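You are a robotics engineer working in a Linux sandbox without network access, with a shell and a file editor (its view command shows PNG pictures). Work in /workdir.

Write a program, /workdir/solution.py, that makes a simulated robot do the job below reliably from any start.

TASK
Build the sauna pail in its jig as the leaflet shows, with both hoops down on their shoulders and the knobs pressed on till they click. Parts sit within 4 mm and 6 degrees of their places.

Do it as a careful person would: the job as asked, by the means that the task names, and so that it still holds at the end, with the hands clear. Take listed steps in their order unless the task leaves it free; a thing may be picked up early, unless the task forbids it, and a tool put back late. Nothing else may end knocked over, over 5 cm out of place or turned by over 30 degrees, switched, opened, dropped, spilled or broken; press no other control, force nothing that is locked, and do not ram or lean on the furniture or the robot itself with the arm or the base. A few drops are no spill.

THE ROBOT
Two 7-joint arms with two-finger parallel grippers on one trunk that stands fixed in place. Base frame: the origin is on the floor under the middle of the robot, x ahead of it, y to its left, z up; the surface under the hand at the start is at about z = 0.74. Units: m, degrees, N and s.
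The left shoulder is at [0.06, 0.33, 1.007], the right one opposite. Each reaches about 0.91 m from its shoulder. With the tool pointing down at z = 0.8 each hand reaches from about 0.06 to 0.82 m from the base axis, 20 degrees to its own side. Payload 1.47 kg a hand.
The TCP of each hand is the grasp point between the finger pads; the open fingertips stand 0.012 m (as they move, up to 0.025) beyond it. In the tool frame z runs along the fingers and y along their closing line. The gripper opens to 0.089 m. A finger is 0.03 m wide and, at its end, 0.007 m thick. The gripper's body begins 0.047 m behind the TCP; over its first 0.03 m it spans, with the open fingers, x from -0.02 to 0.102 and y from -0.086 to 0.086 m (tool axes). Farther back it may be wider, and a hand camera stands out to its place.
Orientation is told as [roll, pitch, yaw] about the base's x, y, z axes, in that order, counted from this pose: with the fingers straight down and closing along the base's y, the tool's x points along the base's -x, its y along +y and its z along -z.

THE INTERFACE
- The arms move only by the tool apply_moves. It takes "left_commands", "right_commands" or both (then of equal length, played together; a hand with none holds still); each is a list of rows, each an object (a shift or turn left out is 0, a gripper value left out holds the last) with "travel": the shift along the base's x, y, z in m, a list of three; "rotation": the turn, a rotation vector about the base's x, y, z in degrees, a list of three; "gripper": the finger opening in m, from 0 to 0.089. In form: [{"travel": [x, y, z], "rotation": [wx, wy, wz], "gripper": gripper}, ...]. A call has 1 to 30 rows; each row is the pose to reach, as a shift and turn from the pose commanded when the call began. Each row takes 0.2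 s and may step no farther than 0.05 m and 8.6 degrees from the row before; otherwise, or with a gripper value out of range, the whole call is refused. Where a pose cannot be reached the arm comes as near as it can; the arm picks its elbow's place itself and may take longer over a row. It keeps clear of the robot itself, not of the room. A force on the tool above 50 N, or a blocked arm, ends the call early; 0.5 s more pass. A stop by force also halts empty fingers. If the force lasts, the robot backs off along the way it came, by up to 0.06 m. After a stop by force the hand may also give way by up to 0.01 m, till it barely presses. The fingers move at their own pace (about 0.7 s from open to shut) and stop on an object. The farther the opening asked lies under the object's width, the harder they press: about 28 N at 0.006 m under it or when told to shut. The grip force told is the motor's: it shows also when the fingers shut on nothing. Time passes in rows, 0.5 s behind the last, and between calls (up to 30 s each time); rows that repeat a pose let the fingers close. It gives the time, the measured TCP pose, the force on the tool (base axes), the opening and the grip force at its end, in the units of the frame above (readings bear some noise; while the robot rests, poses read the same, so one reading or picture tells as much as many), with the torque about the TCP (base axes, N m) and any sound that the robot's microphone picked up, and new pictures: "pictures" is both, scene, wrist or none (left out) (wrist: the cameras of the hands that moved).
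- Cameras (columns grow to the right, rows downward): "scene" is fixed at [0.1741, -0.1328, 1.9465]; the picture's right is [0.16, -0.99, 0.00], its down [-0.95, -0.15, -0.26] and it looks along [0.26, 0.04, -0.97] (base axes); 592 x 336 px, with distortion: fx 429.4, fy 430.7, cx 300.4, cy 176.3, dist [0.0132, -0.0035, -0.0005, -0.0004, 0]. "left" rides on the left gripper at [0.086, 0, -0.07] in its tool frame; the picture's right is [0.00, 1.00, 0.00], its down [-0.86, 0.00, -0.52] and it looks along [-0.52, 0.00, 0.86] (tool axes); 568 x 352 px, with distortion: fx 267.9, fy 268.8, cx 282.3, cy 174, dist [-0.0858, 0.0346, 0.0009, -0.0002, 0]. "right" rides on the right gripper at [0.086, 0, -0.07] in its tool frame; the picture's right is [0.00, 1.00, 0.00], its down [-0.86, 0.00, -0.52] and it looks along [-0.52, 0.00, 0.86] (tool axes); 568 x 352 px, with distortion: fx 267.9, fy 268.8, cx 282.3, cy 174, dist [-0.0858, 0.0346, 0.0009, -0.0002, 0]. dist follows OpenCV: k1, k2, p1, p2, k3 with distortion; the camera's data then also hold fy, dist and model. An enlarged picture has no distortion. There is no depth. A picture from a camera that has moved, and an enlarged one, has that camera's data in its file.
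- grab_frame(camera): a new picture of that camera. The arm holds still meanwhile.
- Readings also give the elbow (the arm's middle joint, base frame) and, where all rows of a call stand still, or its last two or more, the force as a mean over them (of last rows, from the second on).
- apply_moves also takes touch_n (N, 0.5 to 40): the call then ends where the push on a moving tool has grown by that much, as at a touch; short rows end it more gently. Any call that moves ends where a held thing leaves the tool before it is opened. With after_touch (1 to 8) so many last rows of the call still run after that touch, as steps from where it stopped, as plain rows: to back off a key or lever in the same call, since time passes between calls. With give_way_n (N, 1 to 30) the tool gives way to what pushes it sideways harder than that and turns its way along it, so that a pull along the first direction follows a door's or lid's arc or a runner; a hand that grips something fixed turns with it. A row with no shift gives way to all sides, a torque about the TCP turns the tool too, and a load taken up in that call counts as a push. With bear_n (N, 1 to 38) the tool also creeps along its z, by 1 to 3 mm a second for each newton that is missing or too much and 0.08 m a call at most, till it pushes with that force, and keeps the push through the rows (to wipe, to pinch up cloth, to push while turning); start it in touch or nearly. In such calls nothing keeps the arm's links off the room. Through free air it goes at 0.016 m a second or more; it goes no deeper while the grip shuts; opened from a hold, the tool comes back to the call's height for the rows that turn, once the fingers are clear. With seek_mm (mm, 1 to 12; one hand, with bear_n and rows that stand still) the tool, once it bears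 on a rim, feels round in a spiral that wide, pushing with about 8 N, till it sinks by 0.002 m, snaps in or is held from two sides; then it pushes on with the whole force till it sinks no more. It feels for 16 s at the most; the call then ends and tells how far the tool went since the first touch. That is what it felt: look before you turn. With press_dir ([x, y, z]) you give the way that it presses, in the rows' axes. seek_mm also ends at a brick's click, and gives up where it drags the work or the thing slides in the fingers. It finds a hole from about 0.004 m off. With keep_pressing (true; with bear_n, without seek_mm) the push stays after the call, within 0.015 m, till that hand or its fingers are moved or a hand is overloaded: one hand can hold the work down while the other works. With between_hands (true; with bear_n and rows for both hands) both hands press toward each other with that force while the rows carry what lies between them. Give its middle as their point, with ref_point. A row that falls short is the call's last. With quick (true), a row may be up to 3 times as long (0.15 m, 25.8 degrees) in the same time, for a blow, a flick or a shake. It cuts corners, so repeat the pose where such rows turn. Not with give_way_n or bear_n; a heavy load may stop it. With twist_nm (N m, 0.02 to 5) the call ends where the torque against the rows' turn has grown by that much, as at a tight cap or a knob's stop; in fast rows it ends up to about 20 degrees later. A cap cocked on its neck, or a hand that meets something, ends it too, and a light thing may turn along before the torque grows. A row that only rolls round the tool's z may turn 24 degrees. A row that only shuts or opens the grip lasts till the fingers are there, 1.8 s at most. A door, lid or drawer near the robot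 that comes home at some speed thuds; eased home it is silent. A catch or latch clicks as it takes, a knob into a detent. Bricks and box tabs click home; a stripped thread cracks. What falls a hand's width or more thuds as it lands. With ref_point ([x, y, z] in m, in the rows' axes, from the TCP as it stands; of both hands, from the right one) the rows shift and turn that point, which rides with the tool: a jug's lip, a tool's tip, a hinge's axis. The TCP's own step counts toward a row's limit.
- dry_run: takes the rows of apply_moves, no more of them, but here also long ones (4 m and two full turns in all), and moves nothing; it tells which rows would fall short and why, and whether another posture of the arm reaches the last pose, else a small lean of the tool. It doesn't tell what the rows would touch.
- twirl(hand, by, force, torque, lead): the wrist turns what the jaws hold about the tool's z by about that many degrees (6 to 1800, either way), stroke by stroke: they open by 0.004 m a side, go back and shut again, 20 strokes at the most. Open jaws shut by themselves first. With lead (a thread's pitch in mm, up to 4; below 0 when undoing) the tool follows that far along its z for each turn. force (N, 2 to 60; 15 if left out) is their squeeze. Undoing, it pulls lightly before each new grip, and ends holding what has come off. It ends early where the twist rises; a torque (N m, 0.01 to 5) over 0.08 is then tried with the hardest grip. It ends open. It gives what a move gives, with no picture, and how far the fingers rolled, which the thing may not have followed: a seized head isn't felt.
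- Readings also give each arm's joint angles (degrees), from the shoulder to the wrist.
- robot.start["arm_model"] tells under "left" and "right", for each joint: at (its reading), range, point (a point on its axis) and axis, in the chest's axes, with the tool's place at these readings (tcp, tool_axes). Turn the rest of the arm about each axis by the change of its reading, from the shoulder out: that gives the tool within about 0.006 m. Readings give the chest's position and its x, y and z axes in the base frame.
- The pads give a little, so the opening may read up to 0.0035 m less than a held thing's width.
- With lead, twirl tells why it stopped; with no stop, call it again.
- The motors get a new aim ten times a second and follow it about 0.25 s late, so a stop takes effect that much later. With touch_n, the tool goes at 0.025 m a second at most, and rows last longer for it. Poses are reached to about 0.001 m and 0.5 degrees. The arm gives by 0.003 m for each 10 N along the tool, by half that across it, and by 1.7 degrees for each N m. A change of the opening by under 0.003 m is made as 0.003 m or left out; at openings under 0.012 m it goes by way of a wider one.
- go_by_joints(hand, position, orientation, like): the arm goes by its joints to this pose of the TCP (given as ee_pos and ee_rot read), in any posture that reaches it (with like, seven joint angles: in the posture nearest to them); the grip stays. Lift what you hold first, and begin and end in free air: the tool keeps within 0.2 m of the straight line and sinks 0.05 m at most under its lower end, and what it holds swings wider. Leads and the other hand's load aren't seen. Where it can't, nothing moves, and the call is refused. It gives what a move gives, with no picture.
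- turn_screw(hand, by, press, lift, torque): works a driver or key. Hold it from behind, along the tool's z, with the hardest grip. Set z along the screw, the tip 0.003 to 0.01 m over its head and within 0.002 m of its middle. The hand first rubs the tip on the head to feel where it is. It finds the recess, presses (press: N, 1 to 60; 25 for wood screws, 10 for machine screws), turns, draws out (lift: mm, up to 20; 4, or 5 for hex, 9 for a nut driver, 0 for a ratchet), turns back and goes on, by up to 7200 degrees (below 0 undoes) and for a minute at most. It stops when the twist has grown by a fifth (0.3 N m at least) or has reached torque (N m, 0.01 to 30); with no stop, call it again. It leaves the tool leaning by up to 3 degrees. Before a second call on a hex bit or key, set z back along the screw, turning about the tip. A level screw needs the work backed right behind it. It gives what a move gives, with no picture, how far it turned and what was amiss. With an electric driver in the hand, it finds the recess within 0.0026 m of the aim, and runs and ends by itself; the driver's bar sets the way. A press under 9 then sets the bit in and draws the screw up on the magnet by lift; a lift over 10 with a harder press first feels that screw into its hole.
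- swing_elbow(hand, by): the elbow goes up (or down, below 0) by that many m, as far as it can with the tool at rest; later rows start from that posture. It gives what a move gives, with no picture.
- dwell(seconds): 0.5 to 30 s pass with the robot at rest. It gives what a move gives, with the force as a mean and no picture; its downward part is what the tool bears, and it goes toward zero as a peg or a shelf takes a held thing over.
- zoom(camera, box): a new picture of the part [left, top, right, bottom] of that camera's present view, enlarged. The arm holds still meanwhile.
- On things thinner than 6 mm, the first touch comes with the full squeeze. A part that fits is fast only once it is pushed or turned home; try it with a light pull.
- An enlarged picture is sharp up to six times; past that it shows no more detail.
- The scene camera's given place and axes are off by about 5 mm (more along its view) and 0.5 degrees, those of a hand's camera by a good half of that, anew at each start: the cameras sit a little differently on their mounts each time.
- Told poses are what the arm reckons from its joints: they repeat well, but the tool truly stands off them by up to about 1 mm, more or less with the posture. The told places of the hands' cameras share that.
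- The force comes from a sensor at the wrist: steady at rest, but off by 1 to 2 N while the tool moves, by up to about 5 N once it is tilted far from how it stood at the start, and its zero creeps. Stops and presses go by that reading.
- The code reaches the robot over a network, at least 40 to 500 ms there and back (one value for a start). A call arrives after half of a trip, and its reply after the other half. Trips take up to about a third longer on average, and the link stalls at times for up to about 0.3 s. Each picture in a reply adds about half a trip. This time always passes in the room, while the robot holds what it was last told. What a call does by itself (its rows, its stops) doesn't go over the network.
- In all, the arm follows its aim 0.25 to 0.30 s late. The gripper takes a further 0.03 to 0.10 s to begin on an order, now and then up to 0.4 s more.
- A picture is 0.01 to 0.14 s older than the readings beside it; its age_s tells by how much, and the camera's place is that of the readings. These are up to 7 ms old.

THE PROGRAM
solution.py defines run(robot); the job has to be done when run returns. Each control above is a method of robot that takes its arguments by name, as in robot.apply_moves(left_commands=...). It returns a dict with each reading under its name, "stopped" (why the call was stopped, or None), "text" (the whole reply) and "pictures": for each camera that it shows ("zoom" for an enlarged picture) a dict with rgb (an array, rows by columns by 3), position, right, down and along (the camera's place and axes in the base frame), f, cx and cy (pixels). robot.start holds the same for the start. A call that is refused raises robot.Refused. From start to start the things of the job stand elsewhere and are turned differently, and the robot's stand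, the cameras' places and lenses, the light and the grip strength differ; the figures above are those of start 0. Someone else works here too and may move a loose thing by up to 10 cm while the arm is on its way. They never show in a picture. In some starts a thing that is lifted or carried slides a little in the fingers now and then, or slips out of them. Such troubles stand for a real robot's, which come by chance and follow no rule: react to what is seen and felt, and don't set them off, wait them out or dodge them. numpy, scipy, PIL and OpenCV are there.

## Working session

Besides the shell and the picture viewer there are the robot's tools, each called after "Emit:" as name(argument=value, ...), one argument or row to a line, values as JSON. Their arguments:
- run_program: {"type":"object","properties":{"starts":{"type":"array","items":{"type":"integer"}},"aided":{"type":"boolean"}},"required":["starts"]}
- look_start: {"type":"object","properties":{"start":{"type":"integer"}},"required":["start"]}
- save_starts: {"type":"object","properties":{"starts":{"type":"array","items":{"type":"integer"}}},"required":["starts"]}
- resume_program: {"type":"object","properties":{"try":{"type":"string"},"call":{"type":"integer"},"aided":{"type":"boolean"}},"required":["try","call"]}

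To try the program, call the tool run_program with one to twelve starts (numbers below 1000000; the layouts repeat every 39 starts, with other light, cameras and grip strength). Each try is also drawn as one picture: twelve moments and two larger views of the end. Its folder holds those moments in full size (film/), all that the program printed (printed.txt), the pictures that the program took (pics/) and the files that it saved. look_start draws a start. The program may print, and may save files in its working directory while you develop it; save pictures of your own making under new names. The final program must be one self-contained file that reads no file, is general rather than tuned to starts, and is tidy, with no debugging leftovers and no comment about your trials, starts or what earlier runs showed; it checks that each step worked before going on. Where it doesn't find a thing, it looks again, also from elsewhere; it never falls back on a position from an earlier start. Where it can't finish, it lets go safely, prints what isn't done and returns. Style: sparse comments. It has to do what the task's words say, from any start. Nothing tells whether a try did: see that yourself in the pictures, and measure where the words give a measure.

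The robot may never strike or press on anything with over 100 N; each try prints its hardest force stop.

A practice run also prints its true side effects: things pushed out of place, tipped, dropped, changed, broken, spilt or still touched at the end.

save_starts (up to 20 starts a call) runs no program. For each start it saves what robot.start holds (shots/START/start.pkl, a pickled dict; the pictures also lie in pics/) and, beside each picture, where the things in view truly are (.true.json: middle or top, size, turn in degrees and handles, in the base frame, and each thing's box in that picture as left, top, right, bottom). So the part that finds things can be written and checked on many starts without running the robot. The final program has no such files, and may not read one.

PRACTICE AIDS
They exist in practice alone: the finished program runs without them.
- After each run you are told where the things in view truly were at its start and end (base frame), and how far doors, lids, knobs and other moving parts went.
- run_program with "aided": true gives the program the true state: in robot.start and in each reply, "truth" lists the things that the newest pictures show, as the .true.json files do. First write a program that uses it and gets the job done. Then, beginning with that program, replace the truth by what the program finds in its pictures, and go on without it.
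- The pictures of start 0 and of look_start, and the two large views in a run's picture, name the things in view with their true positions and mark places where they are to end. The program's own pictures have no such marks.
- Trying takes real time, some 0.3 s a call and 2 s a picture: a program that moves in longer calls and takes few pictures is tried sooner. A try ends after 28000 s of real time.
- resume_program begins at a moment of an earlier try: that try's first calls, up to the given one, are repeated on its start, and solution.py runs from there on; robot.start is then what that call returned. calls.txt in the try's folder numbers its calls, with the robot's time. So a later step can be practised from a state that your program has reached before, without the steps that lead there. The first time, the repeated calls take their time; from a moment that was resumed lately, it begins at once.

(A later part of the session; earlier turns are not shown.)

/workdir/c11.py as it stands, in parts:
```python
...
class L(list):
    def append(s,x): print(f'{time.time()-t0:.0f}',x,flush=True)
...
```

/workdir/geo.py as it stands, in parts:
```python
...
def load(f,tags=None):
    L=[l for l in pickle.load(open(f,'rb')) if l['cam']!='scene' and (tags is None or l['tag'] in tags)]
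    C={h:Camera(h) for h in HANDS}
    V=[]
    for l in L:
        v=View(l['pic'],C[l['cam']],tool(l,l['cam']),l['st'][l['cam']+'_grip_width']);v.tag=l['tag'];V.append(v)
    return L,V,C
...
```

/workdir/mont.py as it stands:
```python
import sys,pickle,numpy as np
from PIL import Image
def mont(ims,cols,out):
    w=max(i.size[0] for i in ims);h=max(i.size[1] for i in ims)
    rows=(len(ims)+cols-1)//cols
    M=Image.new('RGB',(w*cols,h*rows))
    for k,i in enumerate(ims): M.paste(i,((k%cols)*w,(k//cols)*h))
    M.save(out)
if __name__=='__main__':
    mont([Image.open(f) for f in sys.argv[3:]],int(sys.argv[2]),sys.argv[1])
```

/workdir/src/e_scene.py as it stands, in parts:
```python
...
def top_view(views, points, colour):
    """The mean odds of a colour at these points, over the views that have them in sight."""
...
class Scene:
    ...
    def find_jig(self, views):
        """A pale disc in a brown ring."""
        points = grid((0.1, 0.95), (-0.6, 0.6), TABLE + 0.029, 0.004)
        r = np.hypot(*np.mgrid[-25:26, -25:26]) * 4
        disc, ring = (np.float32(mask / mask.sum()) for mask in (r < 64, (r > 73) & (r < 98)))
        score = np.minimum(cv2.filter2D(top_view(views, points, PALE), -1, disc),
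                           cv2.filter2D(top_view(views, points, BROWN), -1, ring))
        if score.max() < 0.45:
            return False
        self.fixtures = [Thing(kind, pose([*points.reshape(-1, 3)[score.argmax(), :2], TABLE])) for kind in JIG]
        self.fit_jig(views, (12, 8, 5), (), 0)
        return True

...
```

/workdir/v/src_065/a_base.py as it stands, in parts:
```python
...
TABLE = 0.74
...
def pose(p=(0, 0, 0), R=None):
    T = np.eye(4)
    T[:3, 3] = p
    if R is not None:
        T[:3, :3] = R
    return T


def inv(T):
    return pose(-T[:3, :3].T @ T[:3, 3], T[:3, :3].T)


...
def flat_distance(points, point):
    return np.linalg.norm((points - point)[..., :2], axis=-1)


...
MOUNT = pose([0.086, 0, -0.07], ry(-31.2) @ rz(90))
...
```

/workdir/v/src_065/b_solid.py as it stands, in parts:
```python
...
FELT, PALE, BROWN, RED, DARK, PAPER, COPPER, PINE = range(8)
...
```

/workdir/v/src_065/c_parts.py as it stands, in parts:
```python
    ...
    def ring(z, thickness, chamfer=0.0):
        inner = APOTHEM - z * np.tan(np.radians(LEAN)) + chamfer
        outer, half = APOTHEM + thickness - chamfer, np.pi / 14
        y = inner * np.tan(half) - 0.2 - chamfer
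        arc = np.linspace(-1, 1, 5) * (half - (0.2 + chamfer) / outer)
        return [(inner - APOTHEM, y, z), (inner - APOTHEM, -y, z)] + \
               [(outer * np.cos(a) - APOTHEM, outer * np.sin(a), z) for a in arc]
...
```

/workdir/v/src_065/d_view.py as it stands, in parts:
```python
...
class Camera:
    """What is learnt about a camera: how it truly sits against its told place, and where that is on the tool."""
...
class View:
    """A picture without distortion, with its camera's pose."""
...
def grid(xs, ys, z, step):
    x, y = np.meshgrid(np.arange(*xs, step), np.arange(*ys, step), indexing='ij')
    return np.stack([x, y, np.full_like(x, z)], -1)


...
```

View /tmp/ends.png

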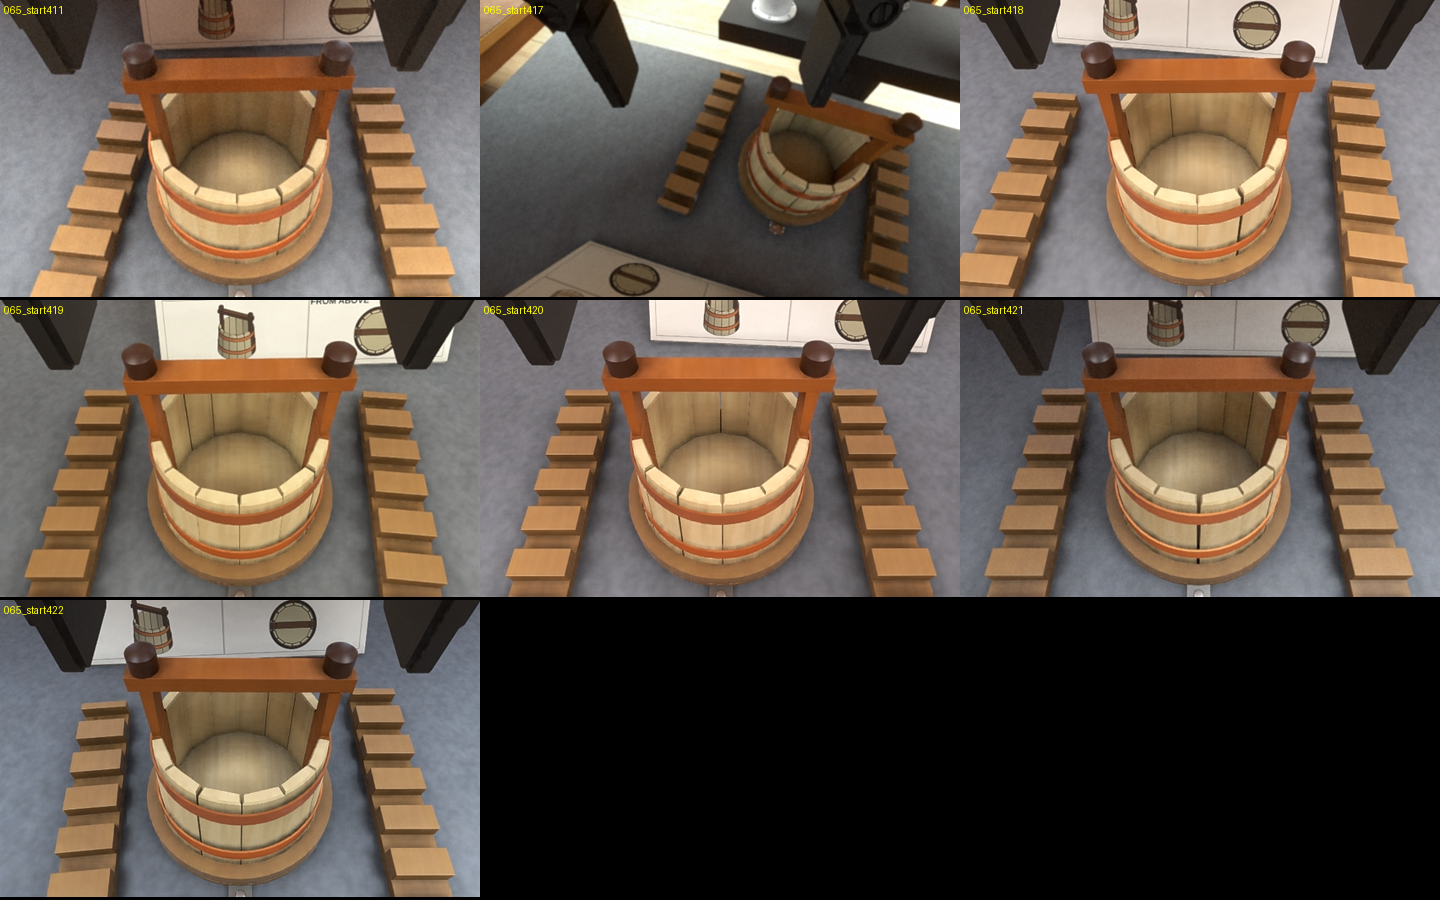

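```bash
cd /workdir && python - <<'E'
p='src/e_scene.py';s=open(p).read()
a='''        """A pale disc in a brown ring."""
'''
b='''        """A pale disc, brownish in dim light, in a brown ring."""
'''
assert a in s;s=s.replace(a,b)
a='''        score = np.minimum(cv2.filter2D(top_view(views, points, PALE), -1, disc),
                           cv2.filter2D(top_view(views, points, BROWN), -1, ring))
'''
b='''        pale, brown = top_view(views, points, PALE), top_view(views, points, BROWN)
        score = np.minimum(cv2.filter2D(pale + 0.4 * brown, -1, disc), cv2.filter2D(brown, -1, ring))
'''
assert a in s;s=s.replace(a,b)
open(p,'w').write(s)
E
sh fin.sh; cat x21.py
```

```text
from geo import *
import re
np.set_printoptions(suppress=True,legacy='1.25')
def survey(r):
    fs=sorted(glob.glob(f'runs/{r}/pics/*.json'),key=lambda f:int(re.match(r'\d+',os.path.basename(f)).group()))[3:]
    C={h:Camera(h) for h in HANDS};V=[];z=0;h='left'
    for f in fs[:30]:
        p=json.load(open(f));p['rgb']=np.array(Image.open(f[:-4]+'png').convert('RGB'))
        if 'zoom' not in f: h=f.split('_')[-1][:-5]
        told=pose(p['position'],Rotation.from_matrix(np.array([p['right'],p['down'],p['along']]).T).as_matrix())
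        v=View(p,C[h],told@inv(MOUNT),0.089);v.z='zoom' in f;V.append(v)
    S=Scene();S.find_jig(V[:2]);W=[v for v in V[2:] if not v.z][:16]
    return S,W,[v for v in V if v.z],C
if __name__=='__main__':
    out={}
    for r in sorted(d[5:] for p in sys.argv[2:] for d in glob.glob(f'runs/{p}*')):
        try: S,W,Z,C=survey(r);assert len(W)>=14 and len(Z)>=8;S.find_table(W)
        except Exception as e: continue
        pts=grid((0.0,1.3),(-1.2,1.2),S.table,0.008)
        tot,cnt=0,1e-3
        for v in W:
            a,b,_,seen=v.pixels(pts.reshape(-1,3));tot=tot+v.rgb[a,b]*seen[:,None].astype(float);cnt=cnt+seen
        out[r]=dict(felt=top_view(W,pts,FELT),rgb=(tot/cnt[:,None]).reshape(*pts.shape).astype(np.uint8),jig=S.jig,outline=S.outline,cnt=cnt.reshape(pts.shape[:2]))
        print(r,(S.outline[0]+S.jig[:2,3]).round(3),(S.outline[1]+S.jig[:2,3]).round(3),'rel',S.outline[0].round(3),S.outline[1].round(3),flush=True)
    pickle.dump(out,open(sys.argv[1],'wb'))
```

```bash
cd /workdir && head -5 geo.py; cat > x30.py <<'E'
from geo import *
import re
for r in sorted(d[5:] for p in sys.argv[1:] for d in glob.glob(f'runs/{p}*')):
    fs=sorted(glob.glob(f'runs/{r}/pics/*.json'),key=lambda f:int(re.match(r'\d+',os.path.basename(f)).group()))[3:5]
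    C=Camera('left');V=[]
    try:
        for f in fs:
            p=json.load(open(f));p['rgb']=np.array(Image.open(f[:-4]+'png').convert('RGB'))
            told=pose(p['position'],Rotation.from_matrix(np.array([p['right'],p['down'],p['along']]).T).as_matrix())
            V.append(View(p,C,told@inv(MOUNT),0.089))
    except Exception as e: continue
    points = grid((0.1, 0.95), (-0.6, 0.6), TABLE + 0.029, 0.004)
    rr = np.hypot(*np.mgrid[-25:26, -25:26]) * 4
    disc, ring = (np.float32(mask / mask.sum()) for mask in (rr < 64, (rr > 73) & (rr < 98)))
    pale, brown = top_view(V, points, PALE), top_view(V, points, BROWN)
    o=[]
    for k in (0,0.4):
        s=np.minimum(cv2.filter2D(pale + k * brown, -1, disc), cv2.filter2D(brown, -1, ring))
        P=points.reshape(-1,3)[s.argmax()]
        o+=[(s.max(),s[flat_distance(points,P)>0.06].max(),P)]
    print(r,'old %.2f/%.2f new %.2f/%.2f'%(o[0][0],o[0][1],o[1][0],o[1][1]),'shift mm',((o[1][2]-o[0][2])*1000).round()[:2],flush=True)
E
(timeout 150 python x30.py 065 064 054 > /tmp/a.txt & timeout 150 python x30.py 063 062 059 > /tmp/b.txt; wait); cat /tmp/a.txt /tmp/b.txt
```

```text
import glob,pickle,json,time,sys,os
for f in sorted(glob.glob('/workdir/src/*.py')): exec(compile(open(f).read(),f,'exec'))
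from PIL import Image
from mont import mont
def draw(view,things,k=2,box=None):
054_start364 old 0.60/0.47 new 0.60/0.52 shift mm [0. 0.]
054_start365 old 0.88/0.37 new 0.88/0.44 shift mm [0. 0.]
054_start366 old 0.85/0.39 new 0.85/0.40 shift mm [0. 0.]
054_start367 old 0.92/0.41 new 0.92/0.42 shift mm [0. 0.]
054_start368 old 0.90/0.43 new 0.90/0.44 shift mm [0. 0.]
054_start369 old 0.89/0.35 new 0.89/0.37 shift mm [0. 0.]
064_start411 old 0.89/0.41 new 0.89/0.45 shift mm [0. 0.]
064_start412 old 0.92/0.39 new 0.92/0.39 shift mm [0. 0.]
064_start413 old 0.66/0.45 new 0.66/0.45 shift mm [0. 0.]
064_start414 old 0.91/0.40 new 0.91/0.43 shift mm [0. 0.]
064_start415 old 0.90/0.46 new 0.90/0.48 shift mm [0. 0.]
064_start416 old 0.90/0.44 new 0.90/0.48 shift mm [0. 0.]
064_start417 old 0.67/0.38 new 0.68/0.45 shift mm [0. 0.]
065_start411 old 0.89/0.41 new 0.89/0.45 shift mm [0. 0.]
065_start417 old 0.75/0.40 new 0.75/0.44 shift mm [0. 0.]
065_start418 old 0.90/0.32 new 0.90/0.40 shift mm [0. 0.]
065_start419 old 0.88/0.39 new 0.88/0.44 shift mm [0. 0.]
065_start420 old 0.91/0.42 new 0.91/0.44 shift mm [0. 0.]
065_start421 old 0.83/0.38 new 0.83/0.42 shift mm [0. 0.]
065_start422 old 0.76/0.41 new 0.76/0.43 shift mm [0. 0.]
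059_start390 old 0.92/0.40 new 0.92/0.43 shift mm [0. 0.]
059_start391 old 0.71/0.39 new 0.72/0.41 shift mm [0. 0.]
059_start392 old 0.91/0.40 new 0.91/0.44 shift mm [0. 0.]
059_start393 old 0.86/0.36 new 0.86/0.42 shift mm [0. 0.]
059_start394 old 0.88/0.44 new 0.88/0.46 shift mm [0. 0.]
059_start395 old 0.92/0.38 new 0.92/0.42 shift mm [0. 0.]
059_start396 old 0.85/0.35 new 0.85/0.40 shift mm [0. 0.]
062_start397 old 0.88/0.36 new 0.88/0.36 shift mm [0. 0.]
062_start398 old 0.88/0.36 new 0.88/0.41 shift mm [0. 0.]
062_start399 old 0.93/0.37 new 0.93/0.41 shift mm [0. 0.]
062_start400 old 0.91/0.40 new 0.91/0.44 shift mm [0. 0.]
062_start401 old 0.88/0.37 new 0.88/0.42 shift mm [0. 0.]
062_start402 old 0.89/0.42 new 0.89/0.45 shift mm [0. 0.]
062_start403 old 0.59/0.39 new 0.59/0.51 shift mm [0. 0.]
063_start404 old 0.88/0.37 new 0.88/0.45 shift mm [0. 0.]
063_start405 old 0.91/0.39 new 0.91/0.41 shift mm [0. 0.]
063_start406 old 0.92/0.42 new 0.92/0.52 shift mm [0. 0.]
063_start407 old 0.91/0.39 new 0.91/0.45 shift mm [0. 0.]
063_start408 old 0.84/0.35 new 0.84/0.36 shift mm [0. 0.]
063_start409 old 0.88/0.38 new 0.88/0.43 shift mm [0. 0.]
063_start410 old 0.91/0.34 new 0.91/0.38 shift mm [0. 0.]
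```

```bash
cd /workdir && python - <<'E'
p='src/e_scene.py';s=open(p).read()
s=s.replace('"""A pale disc, brownish in dim light, in a brown ring."""','"""A pale disc in a brown ring."""')
a='''        score = np.minimum(cv2.filter2D(top_view(views, points, PALE), -1, disc),
                           cv2.filter2D(top_view(views, points, BROWN), -1, ring))
'''
b='''        pale, brown = top_view(views, points, PALE), top_view(views, points, BROWN)
        score = np.minimum(cv2.filter2D(pale + 0.4 * brown, -1, disc), cv2.filter2D(brown, -1, ring))
'''
assert b in s;s=s.replace(b,a)
open(p,'w').write(s)
E
sh fin.sh; diff solution.py v/final_065.py; cp solution.py v/final_066.py; cp -r src v/src_066
```

```text
1043,1044c1043
<             least = -1.2 if thing.kind == 'knob' else -0.5      # a knob takes on the bar's colour
<             if self.see_through(thing, near) > 0.04 if thing.kind == 'short' else thing.cover < least:
---
>             if self.see_through(thing, near) > 0.04 if thing.kind == 'short' else thing.cover < -0.5:
```

Emit:
run_program(
  starts=[423,424,425,426,427,428],
)

```text
start 423: the program ran to its end; ended at 2693 s after 1360 calls; force stops 0; side effects: pail knob on the floor; picture: runs/066_start423/film.png
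truly, at the start (base frame, m): tall brown stave middle [0.599, -0.314, 0.839], turned -132.0 degrees; short pale stave middle [0.581, -0.132, 0.802], turned -55.0 degrees; short pale stave middle [0.298, -0.524, 0.802], turned 31.0 degrees; short pale stave middle [0.405, -0.198, 0.802], turned 68.0 degrees; short pale stave middle [0.548, -0.055, 0.802], turned 46.0 degrees; short pale stave middle [0.58, -0.378, 0.802], turned 20.0 degrees; short pale stave middle [0.507, -0.195, 0.802], turned -81.0 degrees; tall brown stave middle [0.679, 0.142, 0.756], turned -55.0 degrees; short pale stave middle [0.638, 0.203, 0.749], turned -108.0 degrees; short pale stave middle [0.604, 0.221, 0.802], turned -70.0 degrees; short pale stave middle [0.318, -0.032, 0.802], turned 39.0 degrees; short pale stave middle [0.293, -0.195, 0.802], turned -112.0 degrees; short pale stave middle [0.23, -0.019, 0.802], turned 174.0 degrees; short pale stave middle [0.349, 0.185, 0.802], turned -5.0 degrees; wide copper hoop middle [0.477, 0.28, 0.748], turned -90.0 degrees; narrow copper hoop middle [0.559, -0.497, 0.748], turned 179.0 degrees
truly, at the end (base frame, m): tall brown stave middle [0.429, -0.005, 0.85], turned 90.0 degrees; short pale stave middle [0.397, -0.012, 0.813], turned 116.0 degrees; short pale stave middle [0.356, -0.097, 0.812], turned -167.0 degrees; short pale stave middle [0.371, -0.128, 0.812], turned -141.0 degrees; short pale stave middle [0.489, -0.128, 0.812], turned -38.0 degrees; short pale stave middle [0.398, -0.149, 0.812], turned -116.0 degrees; short pale stave middle [0.504, -0.096, 0.812], turned -12.0 degrees; tall brown stave middle [0.43, -0.156, 0.849], turned -90.0 degrees; short pale stave middle [0.357, -0.063, 0.812], turned 168.0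 degrees; short pale stave middle [0.372, -0.033, 0.812], turned 142.0 degrees; short pale stave middle [0.488, -0.032, 0.812], turned 39.0 degrees; short pale stave middle [0.462, -0.148, 0.812], turned -64.0 degrees; short pale stave middle [0.462, -0.011, 0.813], turned 65.0 degrees; short pale stave middle [0.504, -0.062, 0.812], turned 13.0 degrees; wide copper hoop middle [0.429, -0.08, 0.789], turned 144.0 degrees; narrow copper hoop middle [0.431, -0.08, 0.854], turned -149.0 degrees
Looking again: stopped (right hand): the held thing left the tool; the commanded pose is now the measured one.
Looking again: stopped (right hand): the held thing left the tool; the commanded pose is now the measured one.
Looking again: no knob is in sight.
Looking again: no knob is in sight.
Looking again: no knob is in sight.
Looking again: no knob is in sight.
Looking again: no knob is in sight.
Not in place: knob.

start 424: the program ran to its end; ended at 1267 s after 785 calls; force stops 0; side effects: none; picture: runs/066_start424/film.png
truly, at the start (base frame, m): tall brown stave middle [0.525, -0.26, 0.839], turned 141.0 degrees; short pale stave middle [0.489, -0.156, 0.802], turned -89.0 degrees; short pale stave middle [0.437, -0.426, 0.802], turned 132.0 degrees; short pale stave middle [0.329, -0.086, 0.802], turned -52.0 degrees; short pale stave middle [0.644, -0.117, 0.802], turned 69.0 degrees; short pale stave middle [0.402, -0.261, 0.802], turned 8.0 degrees; short pale stave middle [0.408, -0.356, 0.802], turned 95.0 degrees; tall brown stave middle [0.586, 0.113, 0.839], turned -110.0 degrees; short pale stave middle [0.323, 0.237, 0.802], turned 59.0 degrees; short pale stave middle [0.29, 0.316, 0.802], turned -44.0 degrees; short pale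 stave middle [0.66, -0.072, 0.802], turned 110.0 degrees; short pale stave middle [0.356, 0.026, 0.802], turned 126.0 degrees; short pale stave middle [0.658, 0.064, 0.802], turned -8.0 degrees; short pale stave middle [0.299, 0.369, 0.802], turned 116.0 degrees; wide copper hoop middle [0.488, 0.298, 0.748], turned 86.0 degrees; narrow copper hoop middle [0.581, -0.434, 0.748], turned 70.0 degrees
truly, at the end (base frame, m): tall brown stave middle [0.48, -0.105, 0.849], turned -90.0 degrees; short pale stave middle [0.407, -0.048, 0.812], turned -167.0 degrees; short pale stave middle [0.448, -0.099, 0.812], turned -115.0 degrees; short pale stave middle [0.513, -0.099, 0.812], turned -64.0 degrees; short pale stave middle [0.422, -0.078, 0.812], turned -141.0 degrees; short pale stave middle [0.448, 0.039, 0.812], turned 115.0 degrees; short pale stave middle [0.422, 0.019, 0.812], turned 141.0 degrees; tall brown stave middle [0.481, 0.045, 0.849], turned 89.0 degrees; short pale stave middle [0.513, 0.038, 0.812], turned 64.0 degrees; short pale stave middle [0.538, -0.077, 0.812], turned -38.0 degrees; short pale stave middle [0.553, -0.048, 0.812], turned -13.0 degrees; short pale stave middle [0.54, 0.017, 0.812], turned 38.0 degrees; short pale stave middle [0.406, -0.014, 0.812], turned 167.0 degrees; short pale stave middle [0.554, -0.014, 0.812], turned 12.0 degrees; wide copper hoop middle [0.479, -0.03, 0.789], turned -44.0 degrees; narrow copper hoop middle [0.481, -0.03, 0.854], turned 55.0 degrees
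The pail is built.

start 425: the program ran to its end; ended at 1767 s after 1050 calls; force stops 0; side effects: none; picture: runs/066_start425/film.png
truly, at the start (base frame, m): tall brown stave middle [0.4, -0.204, 0.839], turned 155.0 degrees; short pale stave middle [0.476, 0.024, 0.802], turned -112.0 degrees; short pale stave middle [0.391, -0.436, 0.802], turned 137.0 degrees; short pale stave middle [0.62, -0.063, 0.802], turned -177.0 degrees; short pale stave middle [0.541, -0.14, 0.802], turned 86.0 degrees; short pale stave middle [0.232, -0.251, 0.802], turned -92.0 degrees; short pale stave middle [0.568, -0.313, 0.802], turned 126.0 degrees; tall brown stave middle [0.562, -0.053, 0.839], turned 107.0 degrees; short pale stave middle [0.281, 0.162, 0.802], turned -38.0 degrees; short pale stave middle [0.258, 0.301, 0.802], turned 150.0 degrees; short pale stave middle [0.268, -0.018, 0.802], turned -8.0 degrees; short pale stave middle [0.581, 0.03, 0.802], turned -47.0 degrees; short pale stave middle [0.279, -0.121, 0.802], turned -96.0 degrees; short pale stave middle [0.369, 0.28, 0.802], turned 25.0 degrees; wide copper hoop middle [0.604, 0.247, 0.748], turned -75.0 degrees; narrow copper hoop middle [0.58, -0.463, 0.748], turned -63.0 degrees
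truly, at the end (base frame, m): tall brown stave middle [0.431, -0.155, 0.849], turned -89.0 degrees; short pale stave middle [0.371, -0.034, 0.812], turned 142.0 degrees; short pale stave middle [0.397, -0.012, 0.812], turned 116.0 degrees; short pale stave middle [0.357, -0.098, 0.812], turned -166.0 degrees; short pale stave middle [0.504, -0.063, 0.812], turned 13.0 degrees; short pale stave middle [0.463, -0.148, 0.812], turned -64.0 degrees; short pale stave middle [0.397, -0.149, 0.812], turned -116.0 degrees; tall brown stave middle [0.43, -0.005, 0.85], turned 90.0 degrees; short pale stave middle [0.371, -0.127, 0.812], turned -141.0 degrees; short pale stave middle [0.356, -0.064, 0.812], turned 168.0 degrees; short pale stave middle [0.463, -0.012, 0.813], turned 65.0 degrees; short pale stave middle [0.489, -0.127, 0.812], turned -38.0 degrees; short pale stave middle [0.489, -0.033, 0.812], turned 38.0 degrees; short pale stave middle [0.504, -0.096, 0.812], turned -13.0 degrees; wide copper hoop middle [0.429, -0.08, 0.788], turned -44.0 degrees; narrow copper hoop middle [0.431, -0.08, 0.854], turned 25.0 degrees
Looking again: stopped in row 10 (right hand): the held thing left the tool; the commanded pose is now the measured one.
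Looking again: stopped in row 15 (left hand): the held thing left the tool; the commanded pose is now the measured one.
Looking again: the fingers missed a part.
The pail is built.

start 426: the program ran to its end; ended at 1729 s after 987 calls; force stops 0; side effects: none; picture: runs/066_start426/film.png
truly, at the start (base frame, m): tall brown stave middle [0.623, -0.184, 0.839], turned 15.0 degrees; short pale stave middle [0.37, -0.512, 0.802], turned 80.0 degrees; short pale stave middle [0.595, 0.02, 0.749], turned 151.0 degrees; short pale stave middle [0.349, -0.456, 0.802], turned -150.0 degrees; short pale stave middle [0.697, -0.315, 0.802], turned -36.0 degrees; short pale stave middle [0.344, -0.001, 0.802], turned 155.0 degrees; short pale stave middle [0.358, -0.351, 0.802], turned 19.0 degrees; tall brown stave middle [0.666, -0.1, 0.839], turned -179.0 degrees; short pale stave middle [0.394, -0.078, 0.802], turned 179.0 degrees; short pale stave middle [0.661, 0.176, 0.802], turned 0.0 degrees; short pale stave middle [0.468, -0.191, 0.802], turned 64.0 degrees; short pale stave middle [0.687, -0.025, 0.802], turned -113.0 degrees; short pale stave middle [0.328, 0.06, 0.802], turned -66.0 degrees; short pale stave middle [0.608, 0.048, 0.802], turned -101.0 degrees; wide copper hoop middle [0.535, 0.248, 0.748], turned 1.0 degrees; narrow copper hoop middle [0.624, -0.442, 0.748], turned 1.0 degrees
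truly, at the end (base frame, m): tall brown stave middle [0.53, -0.005, 0.849], turned 90.0 degrees; short pale stave middle [0.604, -0.065, 0.812], turned 12.0 degrees; short pale stave middle [0.456, -0.097, 0.812], turned -168.0 degrees; short pale stave middle [0.588, -0.032, 0.812], turned 39.0 degrees; short pale stave middle [0.471, -0.128, 0.812], turned -142.0 degrees; short pale stave middle [0.563, -0.149, 0.812], turned -64.0 degrees; short pale stave middle [0.589, -0.128, 0.812], turned -39.0 degrees; tall brown stave middle [0.531, -0.156, 0.849], turned -90.0 degrees; short pale stave middle [0.604, -0.098, 0.812], turned -13.0 degrees; short pale stave middle [0.497, -0.012, 0.812], turned 116.0 degrees; short pale stave middle [0.471, -0.033, 0.812], turned 141.0 degrees; short pale stave middle [0.457, -0.063, 0.812], turned 167.0 degrees; short pale stave middle [0.562, -0.012, 0.812], turned 65.0 degrees; short pale stave middle [0.498, -0.149, 0.813], turned -116.0 degrees; wide copper hoop middle [0.53, -0.081, 0.788], turned -170.0 degrees; narrow copper hoop middle [0.53, -0.081, 0.854], turned 114.0 degrees
Looking again: stopped (left hand): the held thing left the tool; the commanded pose is now the measured one.
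The pail is built.

start 427: the program ran to its end; ended at 1643 s after 953 calls; force stops 0; side effects: none; picture: runs/066_start427/film.png
truly, at the start (base frame, m): tall brown stave middle [0.592, -0.242, 0.839], turned -148.0 degrees; short pale stave middle [0.367, -0.436, 0.802], turned 74.0 degrees; short pale stave middle [0.578, -0.135, 0.802], turned 163.0 degrees; short pale stave middle [0.367, -0.584, 0.802], turned 12.0 degrees; short pale stave middle [0.26, -0.61, 0.802], turned 9.0 degrees; short pale stave middle [0.275, -0.557, 0.802], turned 70.0 degrees; short pale stave middle [0.375, -0.293, 0.802], turned 69.0 degrees; tall brown stave middle [0.331, 0.132, 0.839], turned 22.0 degrees; short pale stave middle [0.501, -0.054, 0.802], turned 79.0 degrees; short pale stave middle [0.32, -0.061, 0.802], turned 121.0 degrees; short pale stave middle [0.233, -0.072, 0.802], turned -40.0 degrees; short pale stave middle [0.342, 0.051, 0.802], turned 33.0 degrees; short pale stave middle [0.254, -0.167, 0.802], turned -166.0 degrees; short pale stave middle [0.285, 0.052, 0.802], turned -12.0 degrees; wide copper hoop middle [0.524, 0.136, 0.748], turned 81.0 degrees; narrow copper hoop middle [0.575, -0.542, 0.748], turned 78.0 degrees
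truly, at the end (base frame, m): tall brown stave middle [0.43, -0.255, 0.849], turned -90.0 degrees; short pale stave middle [0.357, -0.161, 0.812], turned 167.0 degrees; short pale stave middle [0.398, -0.248, 0.812], turned -115.0 degrees; short pale stave middle [0.401, -0.109, 0.812], turned 113.0 degrees; short pale stave middle [0.491, -0.135, 0.812], turned 37.0 degrees; short pale stave middle [0.489, -0.228, 0.812], turned -39.0 degrees; short pale stave middle [0.374, -0.129, 0.812], turned 138.0 degrees; tall brown stave middle [0.434, -0.104, 0.849], turned 87.0 degrees; short pale stave middle [0.357, -0.197, 0.812], turned -168.0 degrees; short pale stave middle [0.504, -0.198, 0.812], turned -14.0 degrees; short pale stave middle [0.463, -0.249, 0.812], turned -65.0 degrees; short pale stave middle [0.372, -0.228, 0.812], turned -141.0 degrees; short pale stave middle [0.466, -0.113, 0.812], turned 63.0 degrees; short pale stave middle [0.505, -0.165, 0.812], turned 11.0 degrees; wide copper hoop middle [0.43, -0.18, 0.788], turned 145.0 degrees; narrow copper hoop middle [0.43, -0.18, 0.854], turned 64.0 degrees
Looking again: the fingers missed a part.
Looking again: the knob does not sit in the fingers as it should.
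The pail is built.

start 428: the program ran to its end; ended at 1481 s after 855 calls; force stops 0; side effects: none; picture: runs/066_start428/film.png
truly, at the start (base frame, m): tall brown stave middle [0.589, -0.064, 0.839], turned -147.0 degrees; short pale stave middle [0.611, -0.054, 0.757], turned 23.0 degrees; short pale stave middle [0.647, 0.068, 0.802], turned 35.0 degrees; short pale stave middle [0.278, -0.13, 0.802], turned -71.0 degrees; short pale stave middle [0.307, 0.044, 0.802], turned 157.0 degrees; short pale stave middle [0.306, -0.249, 0.802], turned 151.0 degrees; short pale stave middle [0.286, -0.007, 0.749], turned 0.0 degrees; tall brown stave middle [0.329, 0.116, 0.839], turned 18.0 degrees; short pale stave middle [0.323, 0.397, 0.802], turned -134.0 degrees; short pale stave middle [0.278, 0.113, 0.802], turned -38.0 degrees; short pale stave middle [0.66, -0.072, 0.802], turned -143.0 degrees; short pale stave middle [0.509, 0.137, 0.802], turned -106.0 degrees; short pale stave middle [0.31, 0.3, 0.802], turned 125.0 degrees; short pale stave middle [0.403, 0.259, 0.802], turned -33.0 degrees; wide copper hoop middle [0.697, 0.336, 0.748], turned -174.0 degrees; narrow copper hoop middle [0.457, -0.423, 0.748], turned -2.0 degrees
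truly, at the end (base frame, m): tall brown stave middle [0.48, -0.056, 0.849], turned -90.0 degrees; short pale stave middle [0.406, 0.036, 0.812], turned 167.0 degrees; short pale stave middle [0.421, -0.028, 0.812], turned -142.0 degrees; short pale stave middle [0.512, -0.049, 0.812], turned -65.0 degrees; short pale stave middle [0.539, 0.067, 0.812], turned 38.0 degrees; short pale stave middle [0.538, -0.028, 0.812], turned -39.0 degrees; short pale stave middle [0.406, 0.002, 0.812], turned -167.0 degrees; tall brown stave middle [0.48, 0.096, 0.85], turned 90.0 degrees; short pale stave middle [0.553, 0.036, 0.812], turned 13.0 degrees; short pale stave middle [0.513, 0.088, 0.813], turned 64.0 degrees; short pale stave middle [0.421, 0.066, 0.812], turned 142.0 degrees; short pale stave middle [0.447, 0.088, 0.812], turned 116.0 degrees; short pale stave middle [0.553, 0.003, 0.812], turned -13.0 degrees; short pale stave middle [0.447, -0.049, 0.812], turned -116.0 degrees; wide copper hoop middle [0.479, 0.02, 0.788], turned -90.0 degrees; narrow copper hoop middle [0.48, 0.02, 0.854], turned -161.0 degrees
The pail is built.
```

```bash
cd /workdir; grep -n "left the tool" runs/066_start423/calls.txt | cut -c1-400; head -5 runs/066_start423/calls.txt | cut -c1-300; cat src/j_job.py
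```

```text
1 5.6 s go_by_joints
2 11.0 s go_by_joints
3 16.8 s go_by_joints
4 18.1 s dwell
5 18.3 s grab_frame


# ---------------------------------------------------------------- building the pail

SLOTS = (0, 7, 13, 8, 12, 9, 11, 10, 1, 6, 2, 5, 3, 4)
HOLE = (APOTHEM + PEG_X) * MM
HOVER, OVER_BASE = 0.145, 0.025      # heights of a stave's foot above the groove's floor
SEARCH = np.r_[[[0, 0, 0]], circle(1.5, 0, 6), circle(3, 0, 10)] * MM


class Builder(Handler):

    def places(self):
        """Each part's kind and pose in the finished pail, in the leaflet's order."""
        def over(height, x=0.0):
            return self.scene.jig @ pose(R=rz(90)) @ pose([x, 0, (GROOVE_FLOOR + height) * MM])
        return [('short' if k % 7 else 'tall', self.scene.slot(k)) for k in SLOTS] + \
               [(kind, over(SHOULDER[kind])) for kind in HOOPS] + [('bar', over(NECK_TOP))] + \
               [('knob', over(NECK_TOP + BAR_HEIGHT, x)) for x in (HOLE, -HOLE)]

    def built_at(self, kind, T):
        return next((t for t in self.scene.built if t.kind == kind and gap(t.T, T)[0] < 0.015), None)

    def done(self, kind, T):
        thing = self.built_at(kind, T)
        return bool(thing and thing.seated)

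    def staves(self):
        return [thing for thing in self.scene.built if thing.kind in STAVES]

    def confirm(self, thing, visit):
        """Counts a part that was just let go as built, and checks that it stands where it should."""
        scene = self.scene
        scene.built.append(thing)
        self.rig.rest()
        view = self.rig.picture(visit.hand)
        seen = Thing(thing.kind, thing.T)
        view.stage(scene.things[:scene.things.index(thing)] + scene.loose + [seen])
        quality = refine([seen], [view], (1, 1, 1, 1.5, 2, 1), (3, 2, 1), thing.T)
        print('  placed', round(quality, 2), ((inv(thing.T) @ seen.T)[:3, 3] / MM).round(1), rotvec((inv(thing.T) @ seen.T)[:3, :3]).round(1))  # DEV
        self.note('placed', view)  # DEV
        self.leave(visit)
        if quality < 0.12 or not fits(seen, thing.T, 4):
            raise Mishap(f'a {NAMES[thing.kind]} does not seem to be in its place')

    def examine(self):
        """Looks at the pail from three sides and measures each part in it."""
        rig, scene = self.rig, self.scene
        self.mark('examine')  # DEV
        centre, views = scene.jig[:3, 3], []
        hand = min(HANDS, key=lambda hand: hand in self.parked)
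        self.rise(hand)
        rig.grip(hand, 0.089)
        for angle in (180, 60, -60, 120, -120):
            if len(views) < 3 and self.look(hand, centre + rz(angle * SIDE[hand]) @ [0.2, 0, 0.39], centre + 0.11 * UP):
                views.append(rig.picture(hand, centre + np.r_[circle(101, 25), circle(75, 190)] * MM))
        if len(views) < 2:
            raise Mishap('the pail could not be looked at')
        count = len(scene.built)
        scene.measure_built(views)
        for view in views:  # DEV
            self.note('examine', view)  # DEV
        print('examined', [(t.kind[0], round(t.quality, 2), round(t.cover, 2), (put(inv(T) @ t.T, t.solid.middle * [1, 1, 2]) / MM - t.solid.middle * [1, 1, 2] / MM).round(1).tolist()) for k, T in self.places() for t in [self.built_at(k, T)] if t])  # DEV
        if len(scene.built) < count:
            raise Mishap('a part of the pail is not in its place')

    def visit_to(self, thing, spot, grasps, cost=lambda visit: 0):
        """The best visit of an empty hand to a part of the pail."""
        planner = Planner(self.rig.arm, self.scene)
        visits = [v for hand in HANDS for found in planner.visits(hand, thing, spot, grasps).values() for v in found]
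        for visit in sorted(visits, key=lambda v: v.cost + v.grasp.cost + cost(v) + 0.5 * (v.hand in self.parked)):
            planner.passable(visit, thing)
            if visit.empty:
                return visit
        raise Mishap(f'a {NAMES[thing.kind]} in the pail is out of reach')

    def backdrop(self, visit, T):
        """A pose near T in which the camera sees the held stave's foot against bare felt."""
        scene, solid = self.scene, self.held.solid
        obstacles = Obstacles(scene, scene.things)

        def room(poses):
            tools = map(self.tool_for, poses)
            return min(obstacles.room(solid, poses), obstacles.room(gripper(visit.grasp.width), tools))

        def clutter(part):
            eye = put(self.tool_for(part), MOUNT[:3, 3])
            foot = grid((-0.004, 0.022), (0.006, 0.031), 0.0, 0.006).reshape(-1, 3)
            rays = put(part, foot * [1, np.sign(put(inv(part), eye)[1]), 1]) - eye
            ground = eye + rays * (scene.table - eye[2]) / rays[:, 2:]
            hidden = [thing.solid.hides(put(inv(thing.T), eye), put(inv(thing.T), ground)) for thing in scene.things]
            lean = gap(self.tool_for(part) @ self.held.T, part)[1]
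            return np.any(hidden + [scene.inset(ground) < 0], 0).mean() + 2 * gap(part, T)[0] + lean / 100

        shifts = itertools.product((0.025, 0.035, 0.045, 0.06, 0.08, 0.11, 0.14), (0, 0.02, -0.02, 0.045, -0.045), [0])
        parts = sorted((T @ pose(shift) for shift in shifts), key=clutter)
        return next((part for part in parts if room(polyline([T, part], 0.008, 9)) >= room([T]) - 0.01), T)

    def into_groove(self, hand, goal):
        """Tells whether the held stave went down.

        The loose base tips under a foot, so a stave that misses the groove feels its way in from the jig's rim.
        """
        def sink(x, height):
            self.rig.arrive(hand, self.tool_for(goal @ pose([x, 0, height])), step=0.002)
            return self.lower(hand, goal @ pose([x, 0, -0.004])) - 0.004

        if sink(0.001 if self.held.kind == 'tall' else 0, OVER_BASE) < 0.005:
            return True
        self.rig.go(hand, self.tool_for(goal @ pose(OVER_BASE * UP)), step=0.003)
        rim = sink(0.007, OVER_BASE)
        return rim < 0.005 or any(sink(x * MM, rim + 0.0012) < rim - 0.012 for x in np.arange(5.5, -6, -1.5))

    def fit_stave(self, kind, place):
        """The stave comes down clear of its neighbours and moves in between them just over the base."""
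        rig = self.rig
        sides = [side for side in (1, -1) for thing in self.staves()
                 if 0.02 < side * put(inv(place), thing.T[:3, 3])[1] < 0.04 and gap(place, thing.T)[0] < 0.04]
        visit = self.fetch(kind, [place])
        hand, aside = visit.hand, np.array([0.008 * bool(sides), -0.0015 * sum(sides), 0])
        self.enter(visit, visit.loaded)
        outside = self.backdrop(visit, place @ pose(aside + HOVER * UP))
        rig.go(hand, self.tool_for(shifted(outside, 0.09 * UP)))
        for wide in aside, 1.5 * aside, 2 * aside:
            rig.go(hand, self.tool_for(outside), step=0.015)
            goal = self.sight(self.inspect(hand, put(place, circle(45, 20) * MM)), self.scene.fixtures[:2], place)
            rig.arrive(hand, self.tool_for(goal @ pose(wide + HOVER * UP)), step=0.015)
            if self.lower(hand, goal @ pose(wide + OVER_BASE * UP), step=0.005) < 0.003:
                rig.move(hand, self.tool_for(goal @ pose(OVER_BASE * UP)), step=0.002, touch_n=2.5)
                if put(inv(goal), self.part_pose(hand)[:3, 3])[0] < 0.003 and self.into_groove(hand, goal):
                    return self.confirm(self.release(visit, place), visit)
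                rig.go(hand, self.tool_for(goal @ pose(wide + OVER_BASE * UP)), step=0.004)
            rig.go(hand, self.tool_for(goal @ pose(wide + HOVER * UP)), step=0.01)
        raise Mishap('a stave would not go in')

    def leaning(self, limit):
        """The staves whose tops stand out by more than this, after those that lean well in."""
        def out(stave):
            return put(inv(self.scene.slot_of(stave)) @ stave.T, min(2 * stave.solid.middle[2], NECK_TOP * MM) * UP)[0]
        return sorted((stave for stave in self.staves() if not -0.004 < out(stave) < limit), key=out)

    def stand_up(self, stave):
        """The fingers go round a leaning stave's top, draw it to where it belongs and shut on it there."""
        print('straighten', stave.kind)  # DEV
        T, top = self.scene.slot_of(stave), min(2 * stave.solid.middle[2], NECK_TOP * MM) * UP
        obstacles = Obstacles(self.scene, [thing for thing in self.scene.things if thing is not stave])

        def cost(visit):
            way = polyline([visit.tool, T @ visit.grasp.T, T @ visit.grasp.T @ STAND_OFF], 0.01, 9)
            return 10 * (1 - obstacles.room(gripper(visit.grasp.opening), way)) ** 2

        spot = shifted(T, 0.95 * (put(stave.T, top) - put(T, top)))
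        visit = self.visit_to(stave, spot, [grasp for grasp in GRASPS[stave.kind] if grasp.final], cost)
        visit.opening = visit.grasp.opening
        self.approach(visit)
        self.close_on(visit, visit.tool, T @ pose(R=ry(-0.3)) @ visit.grasp.T)
        self.withdraw(visit.hand, visit.opening)
        self.leave(visit)
        stave.T = T

    def straighten(self):
        """Stands up the staves that lean so far that a hoop would catch on them. What lies against them goes first."""
        for _ in range(4):
            self.examine()
            leaning, across = self.leaning(0.0016), self.scene.across_jig()
            if not leaning:
                return
            if not across or self.move_on(across, []) is False:
                for stave in leaning:
                    self.stand_up(stave)

    def set_hoop(self, kind, place):
        """The fingers don't fit between hoop and staves, so the hoop is let go at their top and slides down."""
        rig, scene = self.rig, self.scene
        self.straighten()
        visit = self.fetch(kind, [scene.jig @ pose([0, 0, 0.131])])
        hand, height = visit.hand, 0.095
        self.carry(visit, height)
        for y in np.array([0, 0, 2, -2, 3.5, -3.5]) * MM:
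            goal = self.sight(self.inspect(hand), self.staves(), visit.spot)
            rig.arrive(hand, self.tool_for(shifted(goal, [0, y, height])))
            self.lower(hand, shifted(goal, [0, y, 0]), step=0.004)
            self.inspect(hand)
            if tilt(self.part_pose(hand)) < 3 and self.part_pose(hand)[2, 3] < goal[2, 3] + 0.003:
                rig.arrive(hand, self.tool_for(goal))
                self.mark('drop')  # DEV
                scene.built.append(self.release(visit, place))
                self.leave(visit)
                return scene.built[-1]
            rig.go(hand, shifted(rig.tool(hand), (goal[2, 3] + height - self.part_pose(hand)[2, 3]) * UP), step=0.01)
        raise Mishap(f'the {NAMES[kind]} would not go over the staves')

    def fit_hoop(self, kind, place):
        hoop = next((thing for thing in self.scene.built if thing.kind == kind), None) or self.set_hoop(kind, place)
        for off in (0, 0, 100, -100, 0):
            self.examine()
            hoop.seated = fits(hoop, place)
            if hoop.seated:
                return
            self.press_hoop(hoop, place, off)
        raise Mishap(f'the {NAMES[kind]} would not go down')

    def press_hoop(self, hoop, place, off):
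        """Pushes a hoop down with the shut fingers, this many degrees round from its highest point."""
        rig = self.rig
        toward = heading(-hoop.T[:, 2]) + off
        visit = self.visit_to(hoop, hoop.T, PRESSES[hoop.kind], lambda v: abs(wrap(heading(v.spot[:, 0]) - toward)) / 8)
        print('press', hoop.kind, round(toward), round(heading(visit.spot[:, 0])))  # DEV
        self.approach(visit)
        rig.grip(visit.hand, 0)
        rig.go(visit.hand, visit.tool @ pose(-0.01 * UP), step=0.01)
        seated = pose(place[:3, 3], rz(heading(visit.spot[:, 0]))) @ visit.grasp.T
        rig.move(visit.hand, visit.tool, shifted(seated, -0.005 * UP), step=0.002, touch_n=15)
        print('  pressed to', (rig.tool(visit.hand)[:3, 3] - seated[:3, 3]).round(4) / MM)  # DEV
        rig.go(visit.hand, *visit.empty[0][1:])
        hoop.T = place

    def find_pegs(self, visit, height):
        """The tops of both pegs, seen past the held bar from either side of it; the one under the camera first."""
        rig, hand, views = self.rig, visit.hand, []
        talls = sorted((t for t in self.staves() if t.kind == 'tall'), key=lambda t: -t.middle @ rig.tool(hand)[:3, 0])
        for y in (0.058, -0.058):
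            rig.move(hand, self.tool_for(visit.spot @ pose([0, y, height])))
            views.append(self.inspect(hand, put(visit.spot, box(-80, 80, -14, 14, -25, 25)).reshape(-1, 3) * MM))
        pegs = []
        for tall in talls:
            others = [thing for thing in self.scene.things if thing is not tall]
            necks = [Thing('neck', tall.T @ pose(R=R)) for R in (np.eye(3), rx(1), rx(-1), ry(1), ry(-1))]
            for neck in necks:
                for view in views:
                    view.stage(others + [neck, Thing('bar', view.tool @ self.held.T)])
                neck.quality = refine([neck], views, (0, 0, 0.5, 1.5, 1.5, 1), (2.5, 1.5, 1, 0.6), tall.T, most=200)
            neck = max(necks, key=lambda neck: neck.quality)
            pegs.append(put(neck.T, np.array([PEG_X, 0, TALL_HEIGHT]) * MM))
            print('  peg', round(neck.quality, 2), (put(inv(visit.spot), pegs[-1]) / MM).round(1))  # DEV
        return pegs

    def fit_bar(self, kind, place):
        """One hole goes on its peg first, and draws that peg along while the other hole is brought over the other."""
        rig = self.rig
        visit = self.fetch(kind, [place])
        hand, height = visit.hand, 0.045
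        self.carry(visit, height)
        first, second = self.find_pegs(visit, height)
        way = np.sign((first - second) @ visit.spot[:3, 0])

        def across(a, b):
            x = unit(a - b) * way
            y = unit(np.cross(UP, x))
            return pose(a - way * HOLE * x, np.array([x, y, np.cross(x, y)]).T)

        rig.go(hand, self.tool_for(across(first + 0.015 * UP, second + 0.015 * UP)))
        self.inspect(hand)
        for offset in SEARCH:
            rig.arrive(hand, self.tool_for(across(first + offset + 0.003 * UP, second + 0.012 * UP)), step=0.004)
            down = across(first + offset - 0.005 * UP, second + 0.004 * UP)
            if self.lower(hand, down, touch=2.5, step=0.001) < 0.002:
                break
        else:
            raise Mishap('the handle bar would not go on the first peg')
        for offset in SEARCH:
            drawn = second + offset + 2 * HOLE * unit(first - second - offset)
            rig.arrive(hand, self.tool_for(across(drawn - 0.006 * UP, second + offset + 0.003 * UP)), step=0.002)
            down = across(drawn - 0.012 * UP, second + offset - 0.005 * UP)
            if self.lower(hand, down, touch=3, step=0.001) < 0.002:
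                break
        else:
            raise Mishap('the handle bar would not go on the second peg')
        self.lower(hand, shifted(visit.spot, -0.004 * UP), touch=8)
        self.confirm(self.release(visit, visit.spot), visit)

    def set_knob(self, place):
        """Leaves a knob loose on its peg."""
        rig = self.rig
        visit = self.fetch('knob', [place])
        hand, height = visit.hand, 0.035
        self.carry(visit, height)
        holders = [t for t in self.scene.built if t.kind == 'bar' or t.kind == 'tall' and gap(t.T, place)[0] < 0.2]
        for attempt, offset in enumerate(SEARCH):
            if attempt % 7 == 0:
                rig.go(hand, self.tool_for(shifted(visit.spot, height * UP)), step=0.005)
                goal = self.sight(self.inspect(hand, put(place, circle(30, -10) * MM)), holders, visit.spot)
            rig.arrive(hand, self.tool_for(shifted(goal, offset + 0.014 * UP)), step=0.005)
            if self.lower(hand, shifted(goal, offset - 0.002 * UP), touch=3, step=0.001) < 0.008:
                self.confirm(self.release(visit, goal), visit)
                return self.scene.built[-1]
        raise Mishap('a knob would not go on its peg')

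    def fit_knob(self, kind, place):
        """The knob would slide in the grip, so the shut fingers press on its top."""
        rig, clicks = self.rig, self.rig.clicks
        knob = self.built_at(kind, place) or self.set_knob(place)
        if rig.clicks == clicks:
            self.mark('press')  # DEV
            visit = self.visit_to(knob, levelled(knob.T), PRESSES[kind])
            view = self.approach(visit)[-1].stage(self.scene.things)
            marks = [thing for thing in self.scene.built if thing.kind == 'bar' or thing is knob]
            tool = self.sight(view, marks, visit.spot) @ visit.grasp.T
            rig.grip(visit.hand, 0)
            rig.arrive(visit.hand, tool, step=0.01)
            rig.press(visit.hand, shifted(tool, -0.014 * UP), 39)
            rig.move(visit.hand, *visit.empty[0][1:])
        knob.seated = rig.clicks > clicks
        if not knob.seated:
            raise Mishap('a knob did not click')

    def take_stock(self, attempt):
        scene = self.scene
        self.mark('stock')  # DEV
        if not scene.fixtures:
            self.park('left')
            self.find_jig()
        self.survey((0, 20, -20)[attempt % 3])
        if scene.missing():
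            print('missing', scene.missing())  # DEV
            self.survey((-25, -20, 0)[attempt % 3], more=True)
        for kind, place in self.places():
            for thing in [t for t in scene.loose if t.kind == kind]:
                if scene.encircles(thing) if kind in HOOPS else fits(thing, place):
                    scene.loose.remove(thing)
                    scene.built.append(thing)
        print('stock', len(scene.built), 'built; missing', scene.missing(), [(t.kind, t.middle.round(3).tolist(), round(tilt(t.T)), round(t.quality, 2), round(t.cover, 2)) for t in scene.loose if tilt(t.T) > 1])  # DEV

    def undone(self):
        """The parts that are not in the pail yet, or are off their places."""
        if not self.scene.fixtures:
            return self.scene.missing()
        return [kind for kind, T in self.places() if not self.done(kind, T) or not fits(self.built_at(kind, T), T, 4)]

    def build(self):
        steps = {'short': self.fit_stave, 'tall': self.fit_stave, 'wide': self.fit_hoop, 'narrow': self.fit_hoop,
                 'bar': self.fit_bar, 'knob': self.fit_knob}
        best, stuck = 0, 0
        for attempt in range(40):
            try:
                self.let_go()
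                self.take_stock(attempt)
                if self.leaning(0.004):
                    self.straighten()
                for kind, place in self.places():
                    if not self.done(kind, place):
                        steps[kind](kind, place)
                return self.examine()
            except (Mishap, ValueError) as mishap:      # the latter from a fit that is left with nothing to go on
                print(f'Looking again: {mishap}.')
            best, stuck = max(best, len(self.scene.built)), 0 if len(self.scene.built) > best else stuck + 1
            if stuck > 4:
                return

    def finish(self):
        self.let_go()
        for hand in HANDS:
            with contextlib.suppress(Mishap):
                self.park(hand)
        undone = [NAMES[kind] for kind in self.undone()]
        print('Not in place: ' + ', '.join(undone) + '.' if undone else 'The pail is built.')


def run(robot):
    builder = Builder(robot)
    try:
        builder.build()
    finally:
        builder.finish()
```

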